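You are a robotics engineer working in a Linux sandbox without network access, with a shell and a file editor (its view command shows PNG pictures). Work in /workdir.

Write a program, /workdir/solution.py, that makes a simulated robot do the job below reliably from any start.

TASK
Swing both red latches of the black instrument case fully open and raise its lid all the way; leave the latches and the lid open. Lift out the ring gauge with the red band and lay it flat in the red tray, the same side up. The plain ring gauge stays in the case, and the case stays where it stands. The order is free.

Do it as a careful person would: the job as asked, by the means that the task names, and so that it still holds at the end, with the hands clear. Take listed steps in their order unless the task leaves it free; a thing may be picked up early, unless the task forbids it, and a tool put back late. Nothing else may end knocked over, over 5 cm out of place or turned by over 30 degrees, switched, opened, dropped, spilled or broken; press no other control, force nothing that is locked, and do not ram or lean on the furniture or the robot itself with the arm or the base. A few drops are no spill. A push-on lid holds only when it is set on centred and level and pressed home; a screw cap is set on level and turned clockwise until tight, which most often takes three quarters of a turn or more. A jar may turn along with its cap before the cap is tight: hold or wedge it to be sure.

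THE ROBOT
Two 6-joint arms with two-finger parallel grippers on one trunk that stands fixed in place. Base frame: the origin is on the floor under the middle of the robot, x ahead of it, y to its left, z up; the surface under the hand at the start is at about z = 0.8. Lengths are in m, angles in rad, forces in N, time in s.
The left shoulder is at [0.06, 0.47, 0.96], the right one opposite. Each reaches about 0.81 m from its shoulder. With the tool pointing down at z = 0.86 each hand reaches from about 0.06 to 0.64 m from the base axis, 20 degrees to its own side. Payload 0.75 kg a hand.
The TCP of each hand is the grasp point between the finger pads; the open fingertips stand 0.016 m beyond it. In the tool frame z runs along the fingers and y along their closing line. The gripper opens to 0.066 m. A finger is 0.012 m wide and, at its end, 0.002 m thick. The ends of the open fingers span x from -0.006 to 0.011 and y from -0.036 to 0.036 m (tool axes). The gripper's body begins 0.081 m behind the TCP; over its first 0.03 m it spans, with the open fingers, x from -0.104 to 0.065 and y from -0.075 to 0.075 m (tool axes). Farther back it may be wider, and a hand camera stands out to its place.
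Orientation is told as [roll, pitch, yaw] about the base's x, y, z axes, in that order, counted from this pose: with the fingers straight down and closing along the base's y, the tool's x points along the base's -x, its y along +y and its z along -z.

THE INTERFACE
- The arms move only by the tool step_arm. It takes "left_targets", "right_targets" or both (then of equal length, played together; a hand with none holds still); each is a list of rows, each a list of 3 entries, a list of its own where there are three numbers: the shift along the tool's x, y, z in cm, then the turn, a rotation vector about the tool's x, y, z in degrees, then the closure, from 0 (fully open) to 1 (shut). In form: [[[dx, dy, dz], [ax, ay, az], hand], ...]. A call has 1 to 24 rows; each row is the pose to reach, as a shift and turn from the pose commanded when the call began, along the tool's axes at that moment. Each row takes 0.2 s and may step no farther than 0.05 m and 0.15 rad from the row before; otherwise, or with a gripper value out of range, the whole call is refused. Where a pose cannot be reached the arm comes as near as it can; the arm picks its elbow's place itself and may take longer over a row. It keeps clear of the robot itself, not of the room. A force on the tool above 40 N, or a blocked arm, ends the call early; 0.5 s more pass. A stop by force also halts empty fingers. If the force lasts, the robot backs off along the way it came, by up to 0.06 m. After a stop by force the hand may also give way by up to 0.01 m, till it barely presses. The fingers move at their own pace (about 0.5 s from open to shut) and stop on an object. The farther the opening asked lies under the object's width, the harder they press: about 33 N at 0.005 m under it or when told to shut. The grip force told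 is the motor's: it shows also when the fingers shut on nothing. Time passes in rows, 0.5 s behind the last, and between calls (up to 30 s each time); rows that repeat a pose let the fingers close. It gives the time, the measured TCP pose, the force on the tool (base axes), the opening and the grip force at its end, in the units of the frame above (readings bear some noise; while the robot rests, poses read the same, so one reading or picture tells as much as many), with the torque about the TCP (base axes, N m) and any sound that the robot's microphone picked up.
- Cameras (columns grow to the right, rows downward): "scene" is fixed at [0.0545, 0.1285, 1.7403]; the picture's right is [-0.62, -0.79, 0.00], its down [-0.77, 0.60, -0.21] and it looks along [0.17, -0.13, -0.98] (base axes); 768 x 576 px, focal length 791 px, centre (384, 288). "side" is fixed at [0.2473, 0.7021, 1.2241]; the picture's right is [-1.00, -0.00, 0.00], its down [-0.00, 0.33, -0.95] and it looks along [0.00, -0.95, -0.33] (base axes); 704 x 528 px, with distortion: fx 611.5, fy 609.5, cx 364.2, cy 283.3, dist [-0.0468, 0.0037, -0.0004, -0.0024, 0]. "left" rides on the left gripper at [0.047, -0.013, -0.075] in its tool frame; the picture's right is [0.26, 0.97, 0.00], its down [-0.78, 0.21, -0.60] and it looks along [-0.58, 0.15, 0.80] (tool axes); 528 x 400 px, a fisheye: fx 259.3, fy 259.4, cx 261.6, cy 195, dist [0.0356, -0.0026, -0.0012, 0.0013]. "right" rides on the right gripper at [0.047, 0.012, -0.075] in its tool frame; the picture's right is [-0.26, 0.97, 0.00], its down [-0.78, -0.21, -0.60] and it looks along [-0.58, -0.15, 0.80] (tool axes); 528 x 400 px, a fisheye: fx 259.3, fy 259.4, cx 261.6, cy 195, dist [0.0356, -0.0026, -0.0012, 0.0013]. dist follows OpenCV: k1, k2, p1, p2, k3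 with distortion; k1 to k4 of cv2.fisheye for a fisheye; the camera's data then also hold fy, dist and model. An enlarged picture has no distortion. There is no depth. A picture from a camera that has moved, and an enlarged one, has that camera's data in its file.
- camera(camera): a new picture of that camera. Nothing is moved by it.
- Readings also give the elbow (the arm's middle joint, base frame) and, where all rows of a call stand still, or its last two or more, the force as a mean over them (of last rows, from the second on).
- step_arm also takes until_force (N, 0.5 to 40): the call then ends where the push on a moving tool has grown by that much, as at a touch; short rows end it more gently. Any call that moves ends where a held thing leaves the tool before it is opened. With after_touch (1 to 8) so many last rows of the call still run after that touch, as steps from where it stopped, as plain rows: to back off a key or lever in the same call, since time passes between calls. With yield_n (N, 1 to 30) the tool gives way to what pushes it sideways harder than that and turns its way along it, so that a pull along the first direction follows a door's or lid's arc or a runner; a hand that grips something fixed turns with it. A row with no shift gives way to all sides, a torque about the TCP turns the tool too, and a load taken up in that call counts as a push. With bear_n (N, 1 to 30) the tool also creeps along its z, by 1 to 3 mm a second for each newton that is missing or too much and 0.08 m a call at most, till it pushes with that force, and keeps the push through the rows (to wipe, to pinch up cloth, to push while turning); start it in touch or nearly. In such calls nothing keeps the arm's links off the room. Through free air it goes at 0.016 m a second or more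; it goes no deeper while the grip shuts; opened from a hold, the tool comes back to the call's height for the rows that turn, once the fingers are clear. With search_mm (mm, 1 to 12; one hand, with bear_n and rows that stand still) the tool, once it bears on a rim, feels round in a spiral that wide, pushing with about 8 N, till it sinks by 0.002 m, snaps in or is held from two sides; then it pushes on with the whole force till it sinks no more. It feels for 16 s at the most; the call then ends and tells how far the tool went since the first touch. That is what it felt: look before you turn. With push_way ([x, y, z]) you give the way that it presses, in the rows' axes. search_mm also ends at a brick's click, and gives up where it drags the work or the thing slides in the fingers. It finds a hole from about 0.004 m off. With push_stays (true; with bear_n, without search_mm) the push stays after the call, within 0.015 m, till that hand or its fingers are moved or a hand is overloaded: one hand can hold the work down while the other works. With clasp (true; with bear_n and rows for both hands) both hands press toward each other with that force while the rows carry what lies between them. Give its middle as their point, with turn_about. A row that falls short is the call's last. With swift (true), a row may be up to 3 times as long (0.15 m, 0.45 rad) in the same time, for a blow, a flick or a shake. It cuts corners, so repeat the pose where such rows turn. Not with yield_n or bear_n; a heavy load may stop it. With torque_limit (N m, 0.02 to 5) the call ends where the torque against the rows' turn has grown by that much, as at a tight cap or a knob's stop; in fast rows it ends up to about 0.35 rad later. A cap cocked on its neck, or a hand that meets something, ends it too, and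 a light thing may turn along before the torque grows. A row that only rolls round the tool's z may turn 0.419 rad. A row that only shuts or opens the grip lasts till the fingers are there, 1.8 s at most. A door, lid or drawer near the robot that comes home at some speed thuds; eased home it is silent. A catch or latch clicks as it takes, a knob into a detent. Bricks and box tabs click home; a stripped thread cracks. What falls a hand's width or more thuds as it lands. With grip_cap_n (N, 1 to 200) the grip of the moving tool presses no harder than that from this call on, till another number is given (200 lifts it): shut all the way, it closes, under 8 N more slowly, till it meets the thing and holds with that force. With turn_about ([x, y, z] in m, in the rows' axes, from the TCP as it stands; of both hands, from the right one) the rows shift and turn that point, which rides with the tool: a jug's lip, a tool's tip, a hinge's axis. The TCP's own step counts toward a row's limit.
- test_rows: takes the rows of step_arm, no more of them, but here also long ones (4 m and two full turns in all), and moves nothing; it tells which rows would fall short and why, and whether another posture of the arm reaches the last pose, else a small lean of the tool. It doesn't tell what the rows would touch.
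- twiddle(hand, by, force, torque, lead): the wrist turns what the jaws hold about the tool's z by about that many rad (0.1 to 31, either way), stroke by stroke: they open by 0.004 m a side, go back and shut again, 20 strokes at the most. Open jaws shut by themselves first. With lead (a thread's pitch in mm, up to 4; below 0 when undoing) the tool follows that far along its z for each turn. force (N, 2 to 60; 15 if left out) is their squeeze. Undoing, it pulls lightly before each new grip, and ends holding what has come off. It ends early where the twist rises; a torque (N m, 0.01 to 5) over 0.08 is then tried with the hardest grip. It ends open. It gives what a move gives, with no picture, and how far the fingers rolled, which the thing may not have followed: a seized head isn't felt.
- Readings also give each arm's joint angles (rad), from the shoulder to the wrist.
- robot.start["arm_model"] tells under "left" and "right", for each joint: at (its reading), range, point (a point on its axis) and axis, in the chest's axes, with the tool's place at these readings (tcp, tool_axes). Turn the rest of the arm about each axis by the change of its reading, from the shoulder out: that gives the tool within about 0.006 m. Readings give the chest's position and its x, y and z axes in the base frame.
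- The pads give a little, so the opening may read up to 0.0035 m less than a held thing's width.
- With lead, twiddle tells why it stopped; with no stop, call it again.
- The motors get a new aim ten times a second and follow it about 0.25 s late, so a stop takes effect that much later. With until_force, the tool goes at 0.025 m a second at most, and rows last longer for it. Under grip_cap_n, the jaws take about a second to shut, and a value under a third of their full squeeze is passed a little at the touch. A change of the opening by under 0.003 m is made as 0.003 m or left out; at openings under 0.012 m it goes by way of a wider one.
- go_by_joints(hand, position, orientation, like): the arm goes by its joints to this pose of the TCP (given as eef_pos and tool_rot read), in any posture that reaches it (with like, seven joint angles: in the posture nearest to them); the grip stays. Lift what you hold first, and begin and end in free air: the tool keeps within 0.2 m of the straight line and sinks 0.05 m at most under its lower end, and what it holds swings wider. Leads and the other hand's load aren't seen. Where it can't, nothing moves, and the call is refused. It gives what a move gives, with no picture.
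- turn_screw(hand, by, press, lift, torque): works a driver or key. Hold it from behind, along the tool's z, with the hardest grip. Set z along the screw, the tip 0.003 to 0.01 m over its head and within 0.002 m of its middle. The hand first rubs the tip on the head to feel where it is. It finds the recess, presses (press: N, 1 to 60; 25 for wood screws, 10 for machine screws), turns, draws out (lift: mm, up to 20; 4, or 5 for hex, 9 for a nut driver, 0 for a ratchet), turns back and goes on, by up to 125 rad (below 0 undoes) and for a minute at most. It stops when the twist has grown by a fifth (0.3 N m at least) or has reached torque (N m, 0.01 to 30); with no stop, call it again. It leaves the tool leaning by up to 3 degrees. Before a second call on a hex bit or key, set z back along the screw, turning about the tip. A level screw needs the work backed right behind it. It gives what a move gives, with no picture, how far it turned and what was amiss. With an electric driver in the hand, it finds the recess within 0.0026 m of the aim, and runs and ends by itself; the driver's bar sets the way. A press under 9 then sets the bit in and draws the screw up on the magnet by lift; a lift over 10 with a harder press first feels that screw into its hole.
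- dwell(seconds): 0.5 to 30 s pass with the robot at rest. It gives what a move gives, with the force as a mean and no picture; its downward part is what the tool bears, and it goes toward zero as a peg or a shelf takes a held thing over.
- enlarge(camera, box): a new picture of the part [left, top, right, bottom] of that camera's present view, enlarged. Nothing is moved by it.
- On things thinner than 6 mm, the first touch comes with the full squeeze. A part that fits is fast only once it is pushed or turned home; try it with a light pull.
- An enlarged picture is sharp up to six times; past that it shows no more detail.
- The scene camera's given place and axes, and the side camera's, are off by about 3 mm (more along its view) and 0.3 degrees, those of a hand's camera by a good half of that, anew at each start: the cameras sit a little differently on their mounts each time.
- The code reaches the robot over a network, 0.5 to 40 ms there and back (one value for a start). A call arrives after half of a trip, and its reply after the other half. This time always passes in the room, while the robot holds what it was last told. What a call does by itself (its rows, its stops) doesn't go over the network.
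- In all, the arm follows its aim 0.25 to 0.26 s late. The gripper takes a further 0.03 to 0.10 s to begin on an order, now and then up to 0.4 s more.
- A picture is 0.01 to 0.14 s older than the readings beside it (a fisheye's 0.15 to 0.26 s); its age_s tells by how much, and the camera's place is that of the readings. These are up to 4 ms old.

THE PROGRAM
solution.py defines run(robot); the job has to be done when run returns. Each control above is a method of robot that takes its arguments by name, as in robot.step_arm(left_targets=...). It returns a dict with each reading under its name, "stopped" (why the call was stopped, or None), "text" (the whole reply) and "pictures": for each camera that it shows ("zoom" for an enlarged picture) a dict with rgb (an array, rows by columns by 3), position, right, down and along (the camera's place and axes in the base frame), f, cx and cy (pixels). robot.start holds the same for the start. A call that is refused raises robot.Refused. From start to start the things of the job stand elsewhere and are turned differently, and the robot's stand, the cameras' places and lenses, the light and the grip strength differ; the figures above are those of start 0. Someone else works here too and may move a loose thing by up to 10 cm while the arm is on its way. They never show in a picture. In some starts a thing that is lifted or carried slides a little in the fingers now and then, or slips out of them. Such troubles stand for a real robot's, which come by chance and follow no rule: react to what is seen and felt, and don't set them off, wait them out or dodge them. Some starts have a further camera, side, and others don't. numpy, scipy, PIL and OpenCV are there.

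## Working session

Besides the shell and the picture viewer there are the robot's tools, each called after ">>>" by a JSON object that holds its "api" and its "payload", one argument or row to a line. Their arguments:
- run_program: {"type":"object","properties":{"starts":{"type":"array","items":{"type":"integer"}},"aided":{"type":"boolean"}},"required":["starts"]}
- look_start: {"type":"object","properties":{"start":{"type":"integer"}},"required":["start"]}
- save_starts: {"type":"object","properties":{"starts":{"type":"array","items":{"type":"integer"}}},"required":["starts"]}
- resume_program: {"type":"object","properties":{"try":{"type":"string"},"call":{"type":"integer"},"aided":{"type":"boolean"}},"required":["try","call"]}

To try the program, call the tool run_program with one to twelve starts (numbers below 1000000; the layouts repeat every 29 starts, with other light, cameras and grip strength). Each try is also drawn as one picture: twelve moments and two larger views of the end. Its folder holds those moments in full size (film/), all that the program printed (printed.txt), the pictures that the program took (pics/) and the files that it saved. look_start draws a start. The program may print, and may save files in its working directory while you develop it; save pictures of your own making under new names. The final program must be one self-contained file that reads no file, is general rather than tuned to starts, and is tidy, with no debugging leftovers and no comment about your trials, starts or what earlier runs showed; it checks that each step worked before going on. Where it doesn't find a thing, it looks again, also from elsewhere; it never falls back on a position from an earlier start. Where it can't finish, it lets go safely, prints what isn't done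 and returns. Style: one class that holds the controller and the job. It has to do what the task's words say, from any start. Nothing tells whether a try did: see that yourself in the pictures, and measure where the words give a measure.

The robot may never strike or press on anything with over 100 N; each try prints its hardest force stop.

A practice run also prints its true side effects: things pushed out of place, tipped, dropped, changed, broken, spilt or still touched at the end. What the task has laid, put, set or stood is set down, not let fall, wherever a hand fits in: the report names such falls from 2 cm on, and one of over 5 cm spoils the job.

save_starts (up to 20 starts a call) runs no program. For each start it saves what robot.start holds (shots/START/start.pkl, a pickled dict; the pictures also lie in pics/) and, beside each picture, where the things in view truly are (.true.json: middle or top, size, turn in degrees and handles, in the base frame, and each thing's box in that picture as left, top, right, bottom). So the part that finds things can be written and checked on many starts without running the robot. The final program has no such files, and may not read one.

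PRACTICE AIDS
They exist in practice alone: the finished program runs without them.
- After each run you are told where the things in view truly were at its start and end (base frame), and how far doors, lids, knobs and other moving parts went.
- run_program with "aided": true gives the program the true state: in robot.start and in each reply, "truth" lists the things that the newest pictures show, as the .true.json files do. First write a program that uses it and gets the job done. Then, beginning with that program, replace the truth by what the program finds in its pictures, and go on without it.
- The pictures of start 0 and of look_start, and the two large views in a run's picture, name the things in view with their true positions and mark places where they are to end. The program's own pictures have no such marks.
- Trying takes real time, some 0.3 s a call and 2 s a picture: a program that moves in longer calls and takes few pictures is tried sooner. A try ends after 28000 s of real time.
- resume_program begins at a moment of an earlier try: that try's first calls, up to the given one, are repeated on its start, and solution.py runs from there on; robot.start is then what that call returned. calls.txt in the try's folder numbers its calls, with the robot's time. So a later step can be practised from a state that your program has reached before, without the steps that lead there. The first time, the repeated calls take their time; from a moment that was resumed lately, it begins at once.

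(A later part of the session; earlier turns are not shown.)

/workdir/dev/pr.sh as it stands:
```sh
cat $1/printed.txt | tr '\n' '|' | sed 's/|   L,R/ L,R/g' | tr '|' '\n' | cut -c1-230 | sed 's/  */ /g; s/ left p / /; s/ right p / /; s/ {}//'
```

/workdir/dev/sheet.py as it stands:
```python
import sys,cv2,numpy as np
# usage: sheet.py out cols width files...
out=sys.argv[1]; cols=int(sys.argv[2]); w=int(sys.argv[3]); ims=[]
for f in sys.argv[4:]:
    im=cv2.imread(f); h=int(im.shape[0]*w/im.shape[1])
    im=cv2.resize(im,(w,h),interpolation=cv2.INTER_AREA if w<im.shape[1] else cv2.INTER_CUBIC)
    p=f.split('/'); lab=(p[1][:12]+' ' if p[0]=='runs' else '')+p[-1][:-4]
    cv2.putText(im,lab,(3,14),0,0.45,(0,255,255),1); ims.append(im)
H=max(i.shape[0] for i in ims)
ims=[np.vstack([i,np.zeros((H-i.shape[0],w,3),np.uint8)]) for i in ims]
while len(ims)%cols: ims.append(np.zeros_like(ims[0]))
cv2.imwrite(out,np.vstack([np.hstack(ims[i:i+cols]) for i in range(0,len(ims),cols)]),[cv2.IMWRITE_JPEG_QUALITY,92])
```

```bash
cd /workdir; sh dev/pr.sh $(ls -d runs/* | tail -1) | head -22
```

```text
 fit [ 1.4 -3.7 3.1 0. -0.6 0.3] rms 0.35
10 closed [0.3915 0.021 0.8596] rot [ -0.3 -22.3 -0.1] cmd-p [ 0.3 3.2 -6.5] F [2.0, -7.6, 9.3] w 0.0275 g 32.9
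11 lever [0.3888 0.024 0.8572] rot [0.6 1.2 0.4] cmd-p [ 1.4 0.2 -1.4] F [-18.4, 22.0, -1.3] w 0.0277 g 33.4 L,R,lid 0.0 10.3 -0.0 [0.396, 0.21, 0.819] [0.396, 0.026, 0.819]
13 swing [0.3812 0.022 0.8555] rot [ 0. -12.3 0.3] cmd-p [ 0.6 2.2 -2.7] F [5.7, -14.5, 10.5] w 0.0277 g 33.1 L,R,lid 0.0 24.2 -0.0 [0.396, 0.209, 0.819] [0.397, 0.025, 0.819]
15 swing [0.3724 0.0192 0.851 ] rot [ -0.3 -27.9 0.3] cmd-p [ 1.9 5. -3.3] F [2.8, -13.5, 9.3] w 0.0277 g 33.2 L,R,lid 0.0 40.0 -0.0 [0.396, 0.208, 0.819] [0.398, 0.024, 0.819]
17 swing [0.3655 0.019 0.8446] rot [ -0.8 -42.6 0.4] cmd-p [ 3. 5.2 -3.7] F [0.1, -6.7, 3.1] w 0.0277 g 32.9 L,R,lid 0.0 54.8 -0.0 [0.397, 0.21, 0.819] [0.399, 0.026, 0.819] L,R,lid 0.0 54.9 -0.0 [0.397, 0.21, 0.819
 fit open [ 1.6 1.3 1.2 -0. 55.3 0.1] rms 0.48
27 push [0.3691 0.0203 0.8549] rot [ -0.6 -15.2 0.1] cmd-p [-1.2 1.4 -5.9] F [2.6, -5.4, 6.2] w 0.0015 g 0.1 L,R,lid 0.0 65.3 -0.0 [0.397, 0.21, 0.819] [0.399, 0.026, 0.819]
29 push [0.3684 0.0194 0.8508] rot [ -0.6 -15.3 0. ] cmd-p [-0.5 2.3 -6.8] F [3.0, -4.9, 5.3] w 0.0015 g 0.1 L,R,lid 0.0 73.7 -0.0 [0.397, 0.21, 0.819] [0.399, 0.026, 0.819]
31 push [0.3683 0.0191 0.8472] rot [ -0.6 -15.3 0. ] cmd-p [-0.4 2.6 -8.2] F [-1.9, 1.3, 8.5] w 0.0018 g 0.3 L,R,lid 0.0 80.0 -0.0 [0.397, 0.21, 0.819] [0.399, 0.026, 0.819] L,R,lid 0.0 80.0 -0.0 [0.397, 0.21, 0.819] 
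 fit open [ 3.4 0.5 -0.5 0.1 82.3 0. ] rms 0.62
 fit [ 2.1 -2.8 3.7 0.3 -0.2 0. ] rms 0.35
49 closed [0.3926 0.21 0.8577] rot [ 0.4 -21.6 0. ] cmd-p [ 0.6 0.5 -1.1] F [-6.9, 6.1, 0.4] w 0.0275 g 33.0
50 lever [0.3895 0.213 0.8586] rot [ 1. 2.1 -0.1] cmd-p [ 3.3 -2.5 0.7] F [-17.2, 10.3, -3.2] w 0.0277 g 32.9 L,R,lid 7.8 80.0 -0.0 [0.395, 0.214, 0.821] [0.394, 0.03, 0.821]
52 swing [0.3826 0.2105 0.8548] rot [ 0.9 -11.7 -0.3] cmd-p [1. 0. 1.6] F [7.5, -8.3, 5.7] w 0.0275 g 33.1 L,R,lid 20.9 80.0 -0.0 [0.397, 0.213, 0.819] [0.396, 0.029, 0.819]
54 swing [0.3745 0.2079 0.8503] rot [ 0.8 -27.1 -0.5] cmd-p [0.9 2.6 0.9] F [3.7, -10.5, 3.2] w 0.0275 g 33.2 L,R,lid 35.8 80.0 -0.0 [0.398, 0.213, 0.819] [0.397, 0.029, 0.819]
56 swing [0.3684 0.208 0.8457] rot [ 0.4 -42.3 -0.5] cmd-p [ 0.4 2.5 -1.6] F [1.7, -2.8, 1.0] w 0.0275 g 33.3 L,R,lid 48.9 80.0 -0.0 [0.4, 0.216, 0.82] [0.398, 0.032, 0.82] L,R,lid 48.9 80.0 -0.0 [0.4, 0.216, 0.819] 
 fit open [ 1.6 4.5 -0.4 -0.2 49.8 -0.2] rms 0.5
66 push [0.373 0.2091 0.8518] rot [ -0.7 -15.4 0.4] cmd-p [-2.5 2.3 -6.3] F [3.0, -0.7, 8.0] w 0.0013 g 0.0 L,R,lid 71.5 80.0 -0.0 [0.4, 0.216, 0.819] [0.398, 0.032, 0.819]
68 push [0.3728 0.2093 0.8475] rot [ -0.7 -15.5 0.3] cmd-p [-2.3 2.1 -7. ] F [2.8, -2.7, 5.6] w 0.0015 g 0.0 L,R,lid 78.5 80.0 -0.0 [0.4, 0.216, 0.819] [0.398, 0.032, 0.819]
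70 push [0.3738 0.2086 0.8464] rot [ -0.9 -15.8 0.4] cmd-p [ -3.3 2.8 -10.9] F [1.3, -1.4, 14.5] w 0.0018 g 0.9 L,R,lid 80.0 80.0 -0.0 [0.4, 0.216, 0.819] [0.398, 0.032, 0.819] L,R,lid 80.0 80.0 -0.0 [0.4, 0.216, 0.8
 fit open [ 1.2 1.1 -2.3 0.1 82.4 -1. ] rms 0.56
```

```bash
cd /workdir
P=runs/009_start1/pics; python3 dev/sheet.py /tmp/s.jpg 3 528 $(ls $P/*zoom.png | tail -4) $(ls $P/*left.png | tail -2)
```

```text
(no output)
```

View /tmp/s.jpg

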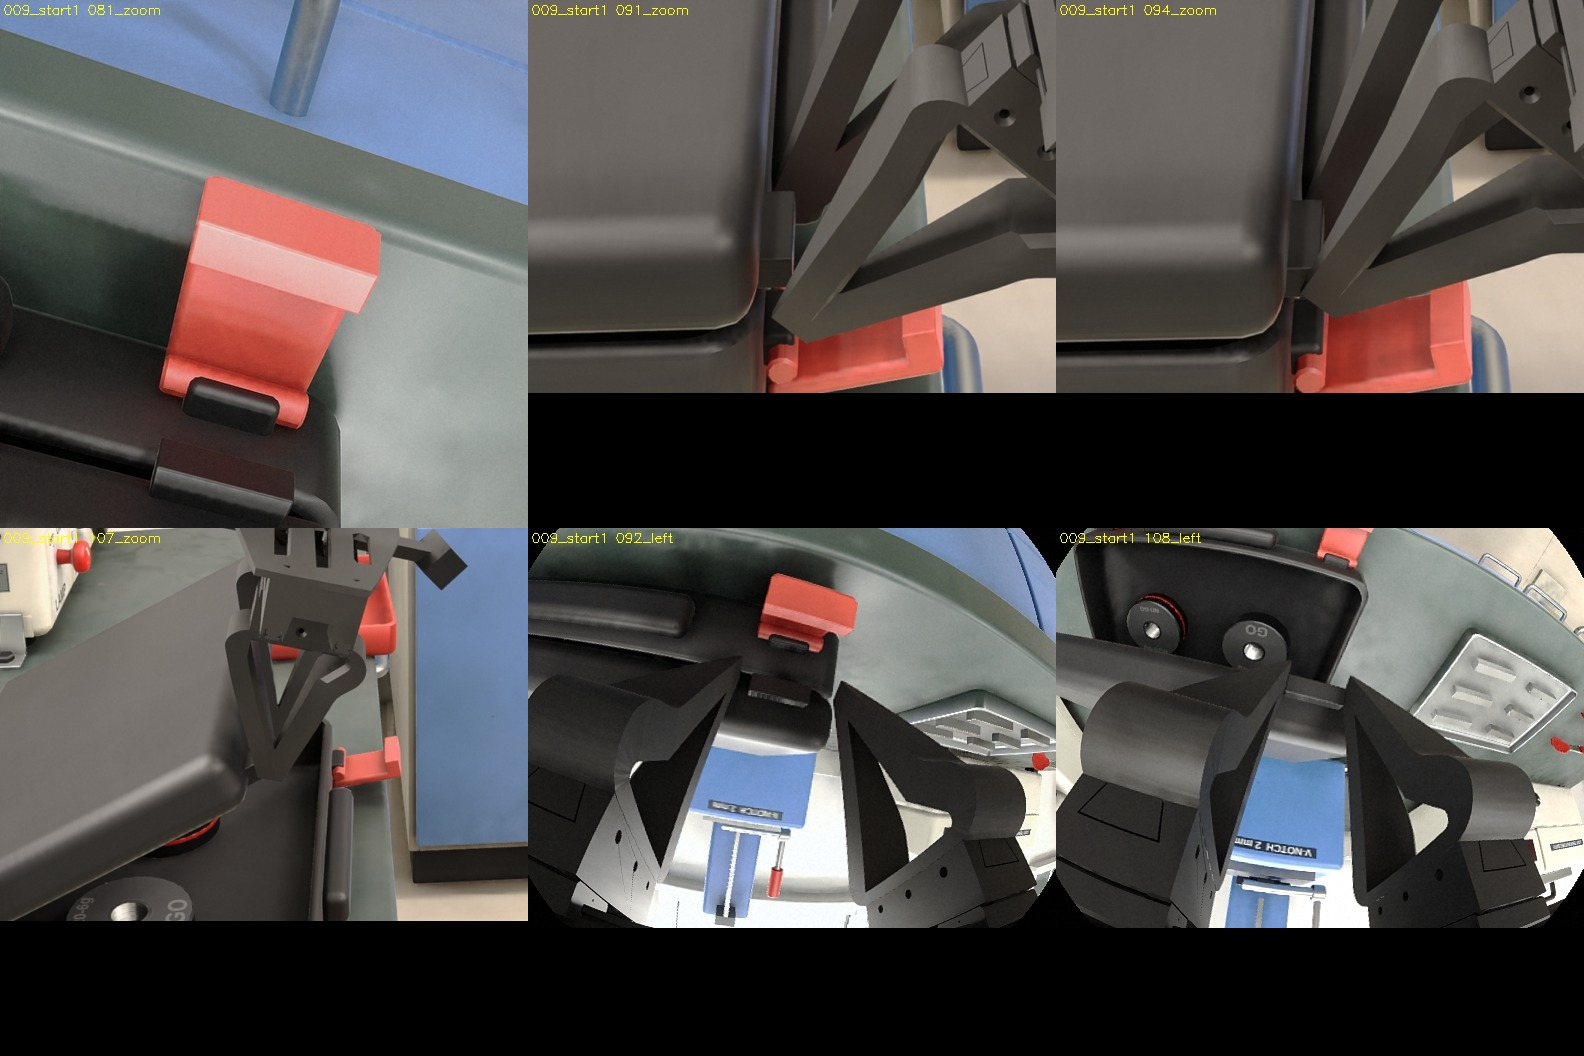

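```bash
cd /workdir; ls; ls dev runs; cat dev/mk.sh dev/pr.sh
```

```text
dev
pics
runs
shots
solution.py
start0
dev:
base.py
e1.py
e2.py
e3.py
e4.py
e5.py
e6.py
fitfinger.py
fitmodel.py
mk.sh
pr.sh
sheet.py
vis.py
x.py

runs:
003_start0
004_start1
005_start1
006_start1
007_start1
008_start1
009_start1
cd /workdir; (cat dev/base.py; grep -v '^from base' dev/vis.py; cat dev/x.py; cat dev/$1.py) > solution.py; python3 -c "import solution"
cat $1/printed.txt | tr '\n' '|' | sed 's/|   L,R/ L,R/g' | tr '|' '\n' | cut -c1-230 | sed 's/  */ /g; s/ left p / /; s/ right p / /; s/ {}//'
```

```bash
cd /workdir; cat dev/base.py dev/vis.py dev/x.py
```

```text
import pickle
import cv2
import numpy as np
from scipy.spatial.transform import Rotation as Rot

DOWN = np.diag([-1.0, 1.0, -1.0])
def rpy(r, p, y):
    return Rot.from_euler('xyz', [r, p, y]).as_matrix() @ DOWN
def deg(r, p, y):
    return rpy(*np.radians([r, p, y]))

class Base:
    def __init__(self, robot):
        self.robot = robot
        self.now = robot.start
        self.log = []
        self.cmd = {h: self.pose(h) for h in ('left', 'right')}
        self.grip = {h: 0.0 for h in ('left', 'right')}
        self.n = 0
    def keep(self, name, r, **kw):
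        self.n += 1
        if 'time' in r: self.now = r
        d = {k: v for k, v in r.items() if k not in ('pictures', 'text')}
        self.log.append(dict(n=self.n, name=name, r=d, cmd=dict(self.cmd), **kw))
        return r
    def save(self):
        pickle.dump(self.log, open('log.pkl', 'wb'))
    def pose(self, h):
        return np.array(self.now[h + '_eef_pos']), rpy(*self.now[h + '_tool_rot'])
    def play(self, h, poses, grip=None, **kw):
        if grip is not None: self.grip[h] = grip
        r = None
        for i in range(0, len(poses), 24):
            p0, R0 = self.cmd[h]
            part = poses[i:i + 24]
            rows = [[(100 * R0.T @ (p - p0)).tolist(), np.degrees(Rot.from_matrix(R0.T @ R).as_rotvec()).tolist(), self.grip[h]] for p, R in part]
            r = self.robot.step_arm(**{h + '_targets': rows}, **kw)
            self.cmd[h] = part[-1]
            self.keep('step', r)
            if r['stopped']:
                print('STOPPED', r['stopped'])
                self.cmd[h] = self.pose(h)
                break
        return r
    def line(self, a, b, step=0.03, turn=0.12):
        w = Rot.from_matrix(b[1] @ a[1].T).as_rotvec()
        n = int(max(1, np.ceil(np.linalg.norm(b[0] - a[0]) / step), np.ceil(np.linalg.norm(w) / turn)))
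        return [(a[0] + (b[0] - a[0]) * k / n, Rot.from_rotvec(w * k / n).as_matrix() @ a[1]) for k in range(1, n + 1)]
    def move(self, h, p, R, grip=None, step=0.03, **kw):
        return self.play(h, self.line(self.cmd[h], (np.array(p, float), R), step), grip, **kw)
    def err(self, h, p, R):
        q, Q = self.pose(h)
        return np.array(p) - q, Rot.from_matrix(R @ Q.T).as_rotvec()
    def settle(self, h, p, R, tol=0.001, n=5, gain=1.0):
        for i in range(n):
            e, w = self.err(h, p, R)
            if 0: print('   settle', i, np.round(e * 1000, 1), np.round(np.degrees(w), 1), self.now[h + '_force'])
            if np.linalg.norm(e) < tol: return
            c, C = self.cmd[h]
            self.move(h, c + gain * e, Rot.from_rotvec(0.5 * w).as_matrix() @ C)
    def state(self, h, tag=''):
        p, R = self.pose(h); c, C = self.cmd[h]
        print(self.n, tag, h, 'p', np.round(p, 4), 'rot', np.round(np.degrees(self.now[h + '_tool_rot']), 1), 'cmd-p', np.round((c - p) * 1000, 1), 'F', self.now[h + '_force'], 'w', self.now[h + '_width'], 'g', self.now[h + '_grip_force'], {k: v for k, v in self.now.items() if 'sound' in k or 'heard' in k})
    def pic(self, cam):
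        return self.keep('camera', self.robot.camera(camera=cam), cam=cam)['pictures'][cam]
    def zoom(self, cam, box):
        return self.keep('zoom', self.robot.enlarge(camera=cam, box=[int(b) for b in box]), cam=cam, box=box)['pictures']['zoom']
    def truth(self, name):
        for l in [e['r'] for e in self.log[::-1]] + [self.robot.start]:
            for t in l.get('truth', []):
                if t['name'] == name: return t
    def parts(self):
        self.pic('scene')
        print('   L,R,lid', *[self.truth(n)['now'] for n in ('left case latch', 'right case latch', 'instrument case lid')], self.truth('left case latch')['pivot'], self.truth('right case latch')['pivot'])

def project(c, P):
    d = np.atleast_2d(P) - c['position']
    x, y, z = d @ c['right'], d @ c['down'], d @ c['along']
    if c.get('model') == 'fisheye':
        r = np.hypot(x, y) + 1e-12; t = np.arctan2(r, z); k = c['dist']
        s = t * (1 + k[0] * t**2 + k[1] * t**4 + k[2] * t**6 + k[3] * t**8) / r
        u, v = x * s, y * s
    else:
        u, v = x / z, y / z
        if 'dist' in c:
            k1, k2, p1, p2, k3 = c['dist']; r2 = u * u + v * v; s = 1 + k1 * r2 + k2 * r2**2 + k3 * r2**3
            u, v = u * s + 2 * p1 * u * v + p2 * (r2 + 2 * u * u), v * s + p1 * (r2 + 2 * v * v) + 2 * p2 * u * v
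    return np.stack([c['cx'] + c['f'] * u, c['cy'] + c.get('fy', c['f']) * v], -1)
import json, cv2, numpy as np
from scipy.optimize import least_squares
from scipy.spatial.transform import Rotation as Rot
from base import project
def load(path):
    c = json.load(open(path[:-4] + '.json'))
    for k in ('position', 'right', 'down', 'along', 'dist'):
        if k in c: c[k] = np.array(c[k], float)
    c['rgb'] = cv2.imread(path)[:, :, ::-1].copy()
    return c
def axes(c):
    return np.stack([c['right'], c['down'], c['along']], 1)
def rays(c, px):
    px = np.atleast_2d(px).astype(float)
    u, v = (px[:, 0] - c['cx']) / c['f'], (px[:, 1] - c['cy']) / c.get('fy', c['f'])
    if c.get('model') == 'fisheye':
        r = np.hypot(u, v) + 1e-12; t = r.copy(); k = c['dist']
        for _ in range(8): t = r / (1 + k[0] * t**2 + k[1] * t**4 + k[2] * t**6 + k[3] * t**8)
        d = np.stack([u / r * np.sin(t), v / r * np.sin(t), np.cos(t)], 1)
    else:
        if 'dist' in c:
            u, v = cv2.undistortPoints(np.stack([u, v], 1)[:, None], np.eye(3), np.array(c['dist']))[:, 0].T
        d = np.stack([u, v, np.ones_like(u)], 1)
    d = d @ axes(c).T
    return d / np.linalg.norm(d, axis=1, keepdims=True)
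def red_blobs(c, minpx=30):
    im = cv2.GaussianBlur(c['rgb'].astype(np.float32), (0, 0), 0.7)
    red = im[..., 0] - np.maximum(im[..., 1], im[..., 2])
    m = ((red > 45) & (red > 0.3 * im[..., 0])).astype(np.uint8)
    n, lab, st, cen = cv2.connectedComponentsWithStats(m)
    out = []
    for i in range(1, n):
        if st[i, 4] < minpx: continue
        b = (lab == i); lev = np.median(red[b])
        x, y, w, h = st[i, :4]; x0, y0 = max(x - 4, 0), max(y - 4, 0)
        sub = np.where(cv2.dilate(b.astype(np.uint8), np.ones((5, 5))) > 0, red, 0)[y0:y + h + 4, x0:x + w + 4]
        up = cv2.resize(sub, None, fx=4, fy=4, interpolation=cv2.INTER_LINEAR)
        cs, _ = cv2.findContours((up > 0.5 * lev).astype(np.uint8), cv2.RETR_EXTERNAL, cv2.CHAIN_APPROX_NONE)
        p = (max(cs, key=cv2.contourArea)[:, 0] + 0.5) / 4 - 0.5 + [x0, y0]
        out.append(dict(px=p, area=st[i, 4], cen=cen[i], lev=lev))
    return sorted(out, key=lambda b: -b['area'])
ANG = np.linspace(0, 2 * np.pi, 48, endpoint=False); DIRS = np.stack([np.cos(ANG), np.sin(ANG)])
class Outline:
    def __init__(self, c, px):
        d = rays(c, px); self.o = c['position']
        z = d.mean(0); z /= np.linalg.norm(z); x = np.cross(c['down'], z); x /= np.linalg.norm(x)
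        self.A = np.stack([x, np.cross(z, x), z], 1); self.f = c['f']
        self.h = self.support(d)
    def support(self, d):
        q = d @ self.A
        return (q[:, :2] / q[:, 2:] @ DIRS).max(0)
    def misfit(self, P):
        return (self.support(P - self.o) - self.h) * self.f
import itertools
_S=np.array([d for d in itertools.product([-1,0,1],repeat=3) if any(d)],float); _S/=np.linalg.norm(_S,axis=1,keepdims=True)
LATCH=np.vstack([(np.array(list(itertools.product([-5.9,-5.3],[-11.9,11.9],[-1.3,32.4])))[:,None]+2.1*_S).reshape(-1,3),list(itertools.product([-5.9,4],[-13.9,13.9],[27.3,34.3]))])/1000
NOSE=np.array([-.0016,0,.016])
def ry(a): return Rot.from_euler('y',a,degrees=True).as_matrix()
def fit_latch(b,h,piv,camshift):
    c=b.pic(h); u,v=project(c,piv+[-.004,0,.02])[0]
    z=b.zoom(h,[u-70,max(v-70,0),u+70,max(v-70,0)+140])
    z=dict(z); z['position']=z['position']-b.pose(h)[1]@camshift
    ol=Outline(z,red_blobs(z,500)[0]['px'])
    def res(x): return np.r_[ol.misfit(LATCH@Rot.from_rotvec(np.radians(x[3:])).as_matrix().T+piv+x[:3]/1000)/.4,x[:3]/20,x[3:]/3]
    s=least_squares(res,np.zeros(6),loss='soft_l1'); print('  fit',s.x.round(1),'rms',np.std(s.fun[:48]*.4).round(2))
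    return piv+s.x[:3]/1000,Rot.from_rotvec(np.radians(s.x[3:])).as_matrix()
def side(b,p,w=45):
    s=b.robot.start['pictures']['side']; u,v=project(s,p)[0]; v=min(v,s['rgb'].shape[0]-w)
    b.zoom('side',[u-w*4/3,v-w,u+w*4/3,v+w])
_a=np.linspace(0,2*np.pi,12,endpoint=False)
LATCH=np.vstack([LATCH,np.array([[3.3*np.cos(t),s*13.5,3.3*np.sin(t)] for t in _a for s in(-1,1)])/1000])
def fit_open(b,h,piv,W,camshift,a0):
    c=b.pic(h); u,v=project(c,piv+ry(-a0)@[-.002,0,.017])[0]
    z=b.zoom(h,[u-70,max(v-70,0),u+70,max(v-70,0)+140])
    z=dict(z); z['position']=z['position']-b.pose(h)[1]@camshift
    ol=Outline(z,red_blobs(z,500)[0]['px'])
    def res(x): return np.r_[ol.misfit(LATCH@(Rot.from_rotvec(np.radians([x[3],0,x[5]])).as_matrix()@W@ry(-x[4])).T+piv+x[:3]/1000)/.4,x[:3]/20,x[[3,5]]/2]
    s=min((least_squares(res,[0,0,0,0,a,0],loss='soft_l1') for a in (10,45,80)),key=lambda s:s.cost); print('  fit open',s.x.round(1),'rms',np.std(s.fun[:48]*.4).round(2))
    return piv+s.x[:3]/1000,s.x[4]
```

```bash
cd /workdir; cat dev/e6.py dev/fitfinger.py
```

```text
def latch(b,h,name,cs,depth):
    piv = np.array(b.truth(name)['pivot']); R=deg(0,-22,0)
    hov=piv+[-.008,0,.06]-R@NOSE
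    b.move(h,hov,R,grip=0); b.settle(h,hov,R,n=1)
    o,W=fit_latch(b,h,piv,cs)
    p=o+W@[0.002,0,depth]-R@NOSE
    b.move(h,p+[-.002,0,.012],R,grip=0.3); b.settle(h,p+[-.002,0,.012],R,n=1)
    b.move(h,p,R); b.settle(h,p,R,n=3)
    b.move(h,*b.cmd[h],grip=1.0); b.state(h,'closed')
    c0,C0=b.cmd[h]; F=o+[0,0,.036]
    b.play(h,[(F+ry(a)@(c0-F),ry(a)@C0) for a in range(4,25,4)]); b.state(h,'lever'); b.parts()
    c0,C0=b.cmd[h]
    for a0 in (0,15,30):
        b.play(h,[(o+ry(-a)@(c0-o),ry(-a)@C0) for a in range(a0+5,a0+16,5)]); b.state(h,'swing'); b.parts()
    b.move(h,*b.cmd[h],grip=0); b.move(h,b.cmd[h][0]+[0,0,.02],b.cmd[h][1])
    b.move(h,hov,R); b.parts()
    o,a=fit_open(b,h,o,W,cs,50)
    R2=deg(0,-15,0); TIP=np.array([.003,0,.016]); K=np.array([.004,0,.032])
    p=o+ry(-a)@K-R2@TIP+[0,0,.006]
    b.move(h,p,R2,grip=.97); b.settle(h,p,R2,n=2); d=b.cmd[h][0]-p
    path=[(o+ry(-x)@K-R2@TIP+d,R2) for x in np.linspace(a,80,5)]
    b.play(h,path); b.state(h,'push'); b.parts()
    for i in range(2):
        b.move(h,b.cmd[h][0]+[0,0,-.005],R2); b.state(h,'push'); b.parts()
    side(b,piv+[0,0,.02])
    b.move(h,b.cmd[h][0]+[0,0,.04],R2)
    b.move(h,hov,R,grip=0); b.parts()
    o,a=fit_open(b,h,o,W,cs,80)
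    return o,W
def run(robot):
    b = Base(robot); h='left'; cs=np.array([-1.5,-.2,-.1])/1000
    b.move('right',[.3,-.35,1.12],deg(0,0,0))
    latch(b,h,'right case latch',cs,.023)
    o,W=latch(b,h,'left case latch',cs,.023)
    R=deg(0,-45,0); p=o+W@[.003,0,.023]-R@NOSE
    b.move(h,p+[-.01,0,.008],R,grip=.4); b.settle(h,p+[-.01,0,.008],R,n=2)
    b.move(h,p,R); b.settle(h,p,R,n=4); side(b,o+[0,0,.02]); b.pic(h)
    b.move(h,*b.cmd[h],grip=1.0); b.state(h,'closed'); side(b,o+[0,0,.02]); print(o.tolist())
    H=o+[.184,0,.017]; c0,C0=b.cmd[h]
    for a in (3,6,10,15,20,30):
        b.move(h,H+ry(a)@(c0-H),ry(a)@C0,step=.01); b.state(h,f'lid{a}'); b.parts()
        if b.truth('left case latch')['pivot'][2]>.825: break
    side(b,b.pose(h)[0],90); b.pic(h)
    b.move(h,*b.cmd[h],grip=0.4); b.state(h,'open'); b.parts()
    b.keep('dwell',robot.dwell(seconds=3)); b.parts()
    b.save()
import sys; sys.path.insert(0,'dev')
from vis import *
import pickle
from base import rpy
from scipy.optimize import minimize
from scipy.ndimage import map_coordinates
np.set_printoptions(suppress=True,precision=2,linewidth=150)
def verts(q,side,w):
    # A: outer rear edge (z=-10), B rear tip corner, C far tip corner, D far edge at z=-10
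    ax,ay,bx,by,bz,cx,cz,dx,dy=q
    return np.array([[ax,side*(w+ay),-10],[bx,side*(w+by),bz],[bx,side*w,bz],[cx,side*w,cz],[dx,side*(w+dy),-10]])/1000
def samples(q,w):
    P=[];T=[];S=[]
    for side in(-1,1):
        V=verts(q,side,w)
        for i,n in((0,14),(2,8),(3,14)):
            for s in np.linspace(.12,.9,n): P.append(V[i]+s*(V[i+1]-V[i])); T.append((V[i+1]-V[i])/np.linalg.norm(V[i+1]-V[i])); S.append(side)
    return np.array(P),np.array(T),np.array(S)
class V:
    def __init__(s,d,h):
        s.c=d['pictures'][h]; s.R=rpy(*d[h+'_tool_rot']); s.p=np.array(d[h+'_eef_pos']); s.w=d[h+'_width']*500
        g=cv2.GaussianBlur(s.c['rgb'].astype(np.float32).mean(2),(0,0),0.8)/120
        s.gy,s.gx=np.gradient(g)
    def score(s,q,t):
        P,T,S=samples(q,s.w); t=np.atleast_2d(t)/1000
        a=project(s.c,s.p+P@s.R.T); b=project(s.c,s.p+(P+1e-3*T)@s.R.T); d=b-a; d/=np.linalg.norm(d,axis=1,keepdims=True); n=np.stack([-d[:,1],d[:,0]],1)*S[:,None]
        uv=project(s.c,(s.p+(P[None]+t[:,None])@s.R.T).reshape(-1,3))
        gx=map_coordinates(s.gx,uv.T[::-1],order=1).reshape(len(t),-1); gy=map_coordinates(s.gy,uv.T[::-1],order=1).reshape(len(t),-1)
        g=gx*n[:,0]+gy*n[:,1]
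        return (np.sign(g)*np.log1p(np.abs(g)/0.03)).mean(1)
vs=[V(pickle.load(open(f'shots/{s}/start.pkl','rb')),h) for h in('left','right') for s in range(29)]
q=np.array([18,8,6.8,2,15.5,-1.4,15.5,-11,2.])
G=np.array(np.meshgrid(*[np.arange(-7,7.1,1)]*3)).reshape(3,-1).T
for it in range(4):
    ts=[];sc=[]
    for v in vs:
        t=G[np.argmax(v.score(q,G))]; r=minimize(lambda t:-v.score(q,t)[0],t,method='Nelder-Mead',options=dict(xatol=.03,fatol=1e-3,initial_simplex=t+np.vstack([np.zeros(3),.6*np.eye(3)]))); ts.append(r.x); sc.append(-r.fun)
    ts=np.array(ts); m=ts.mean(0); print(it,q,'mean',m,'L',ts[:29].mean(0),'R',ts[29:].mean(0),'sd',ts.std(0),'score',np.mean(sc),np.min(sc))
    ts-=m*[1,0,1]; q[[0,2,5,7]]+=m[0]; q[[4,6]]+=m[2]
    r=minimize(lambda q:-np.mean([v.score(q,t)[0] for v,t in zip(vs[::2],ts[::2])]),q,method='Nelder-Mead',options=dict(maxfev=600,initial_simplex=q+np.vstack([np.zeros(9),.5*np.eye(9)]))); q=r.x
print(q); print(np.c_[ts,sc][:12])
ims=[]
for i in np.argsort(sc)[[0,1,2,3,20,40]]:
    v=vs[i]; k=2.2; lo=np.array([140,85])
    im=cv2.warpAffine(v.c['rgb'][:,:,::-1],np.array([[k,0,-k*lo[0]],[0,k,-k*lo[1]]]),(560,380),flags=cv2.INTER_CUBIC); im=(255*(im/255.)**0.7).astype(np.uint8)
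    for u in (project(v.c,v.p+(samples(q,v.w)[0]+ts[i]/1000)@v.R.T)-lo)*k: cv2.circle(im,tuple(np.round(u).astype(int)),1,(0,255,0),-1)
    cv2.putText(im,f'{i} {sc[i]:.2f} {ts[i]}',(5,20),0,.5,(0,255,255)); ims.append(im)
cv2.imwrite('/tmp/s.jpg',np.vstack([np.hstack(ims[i:i+3]) for i in range(0,6,3)]))
```

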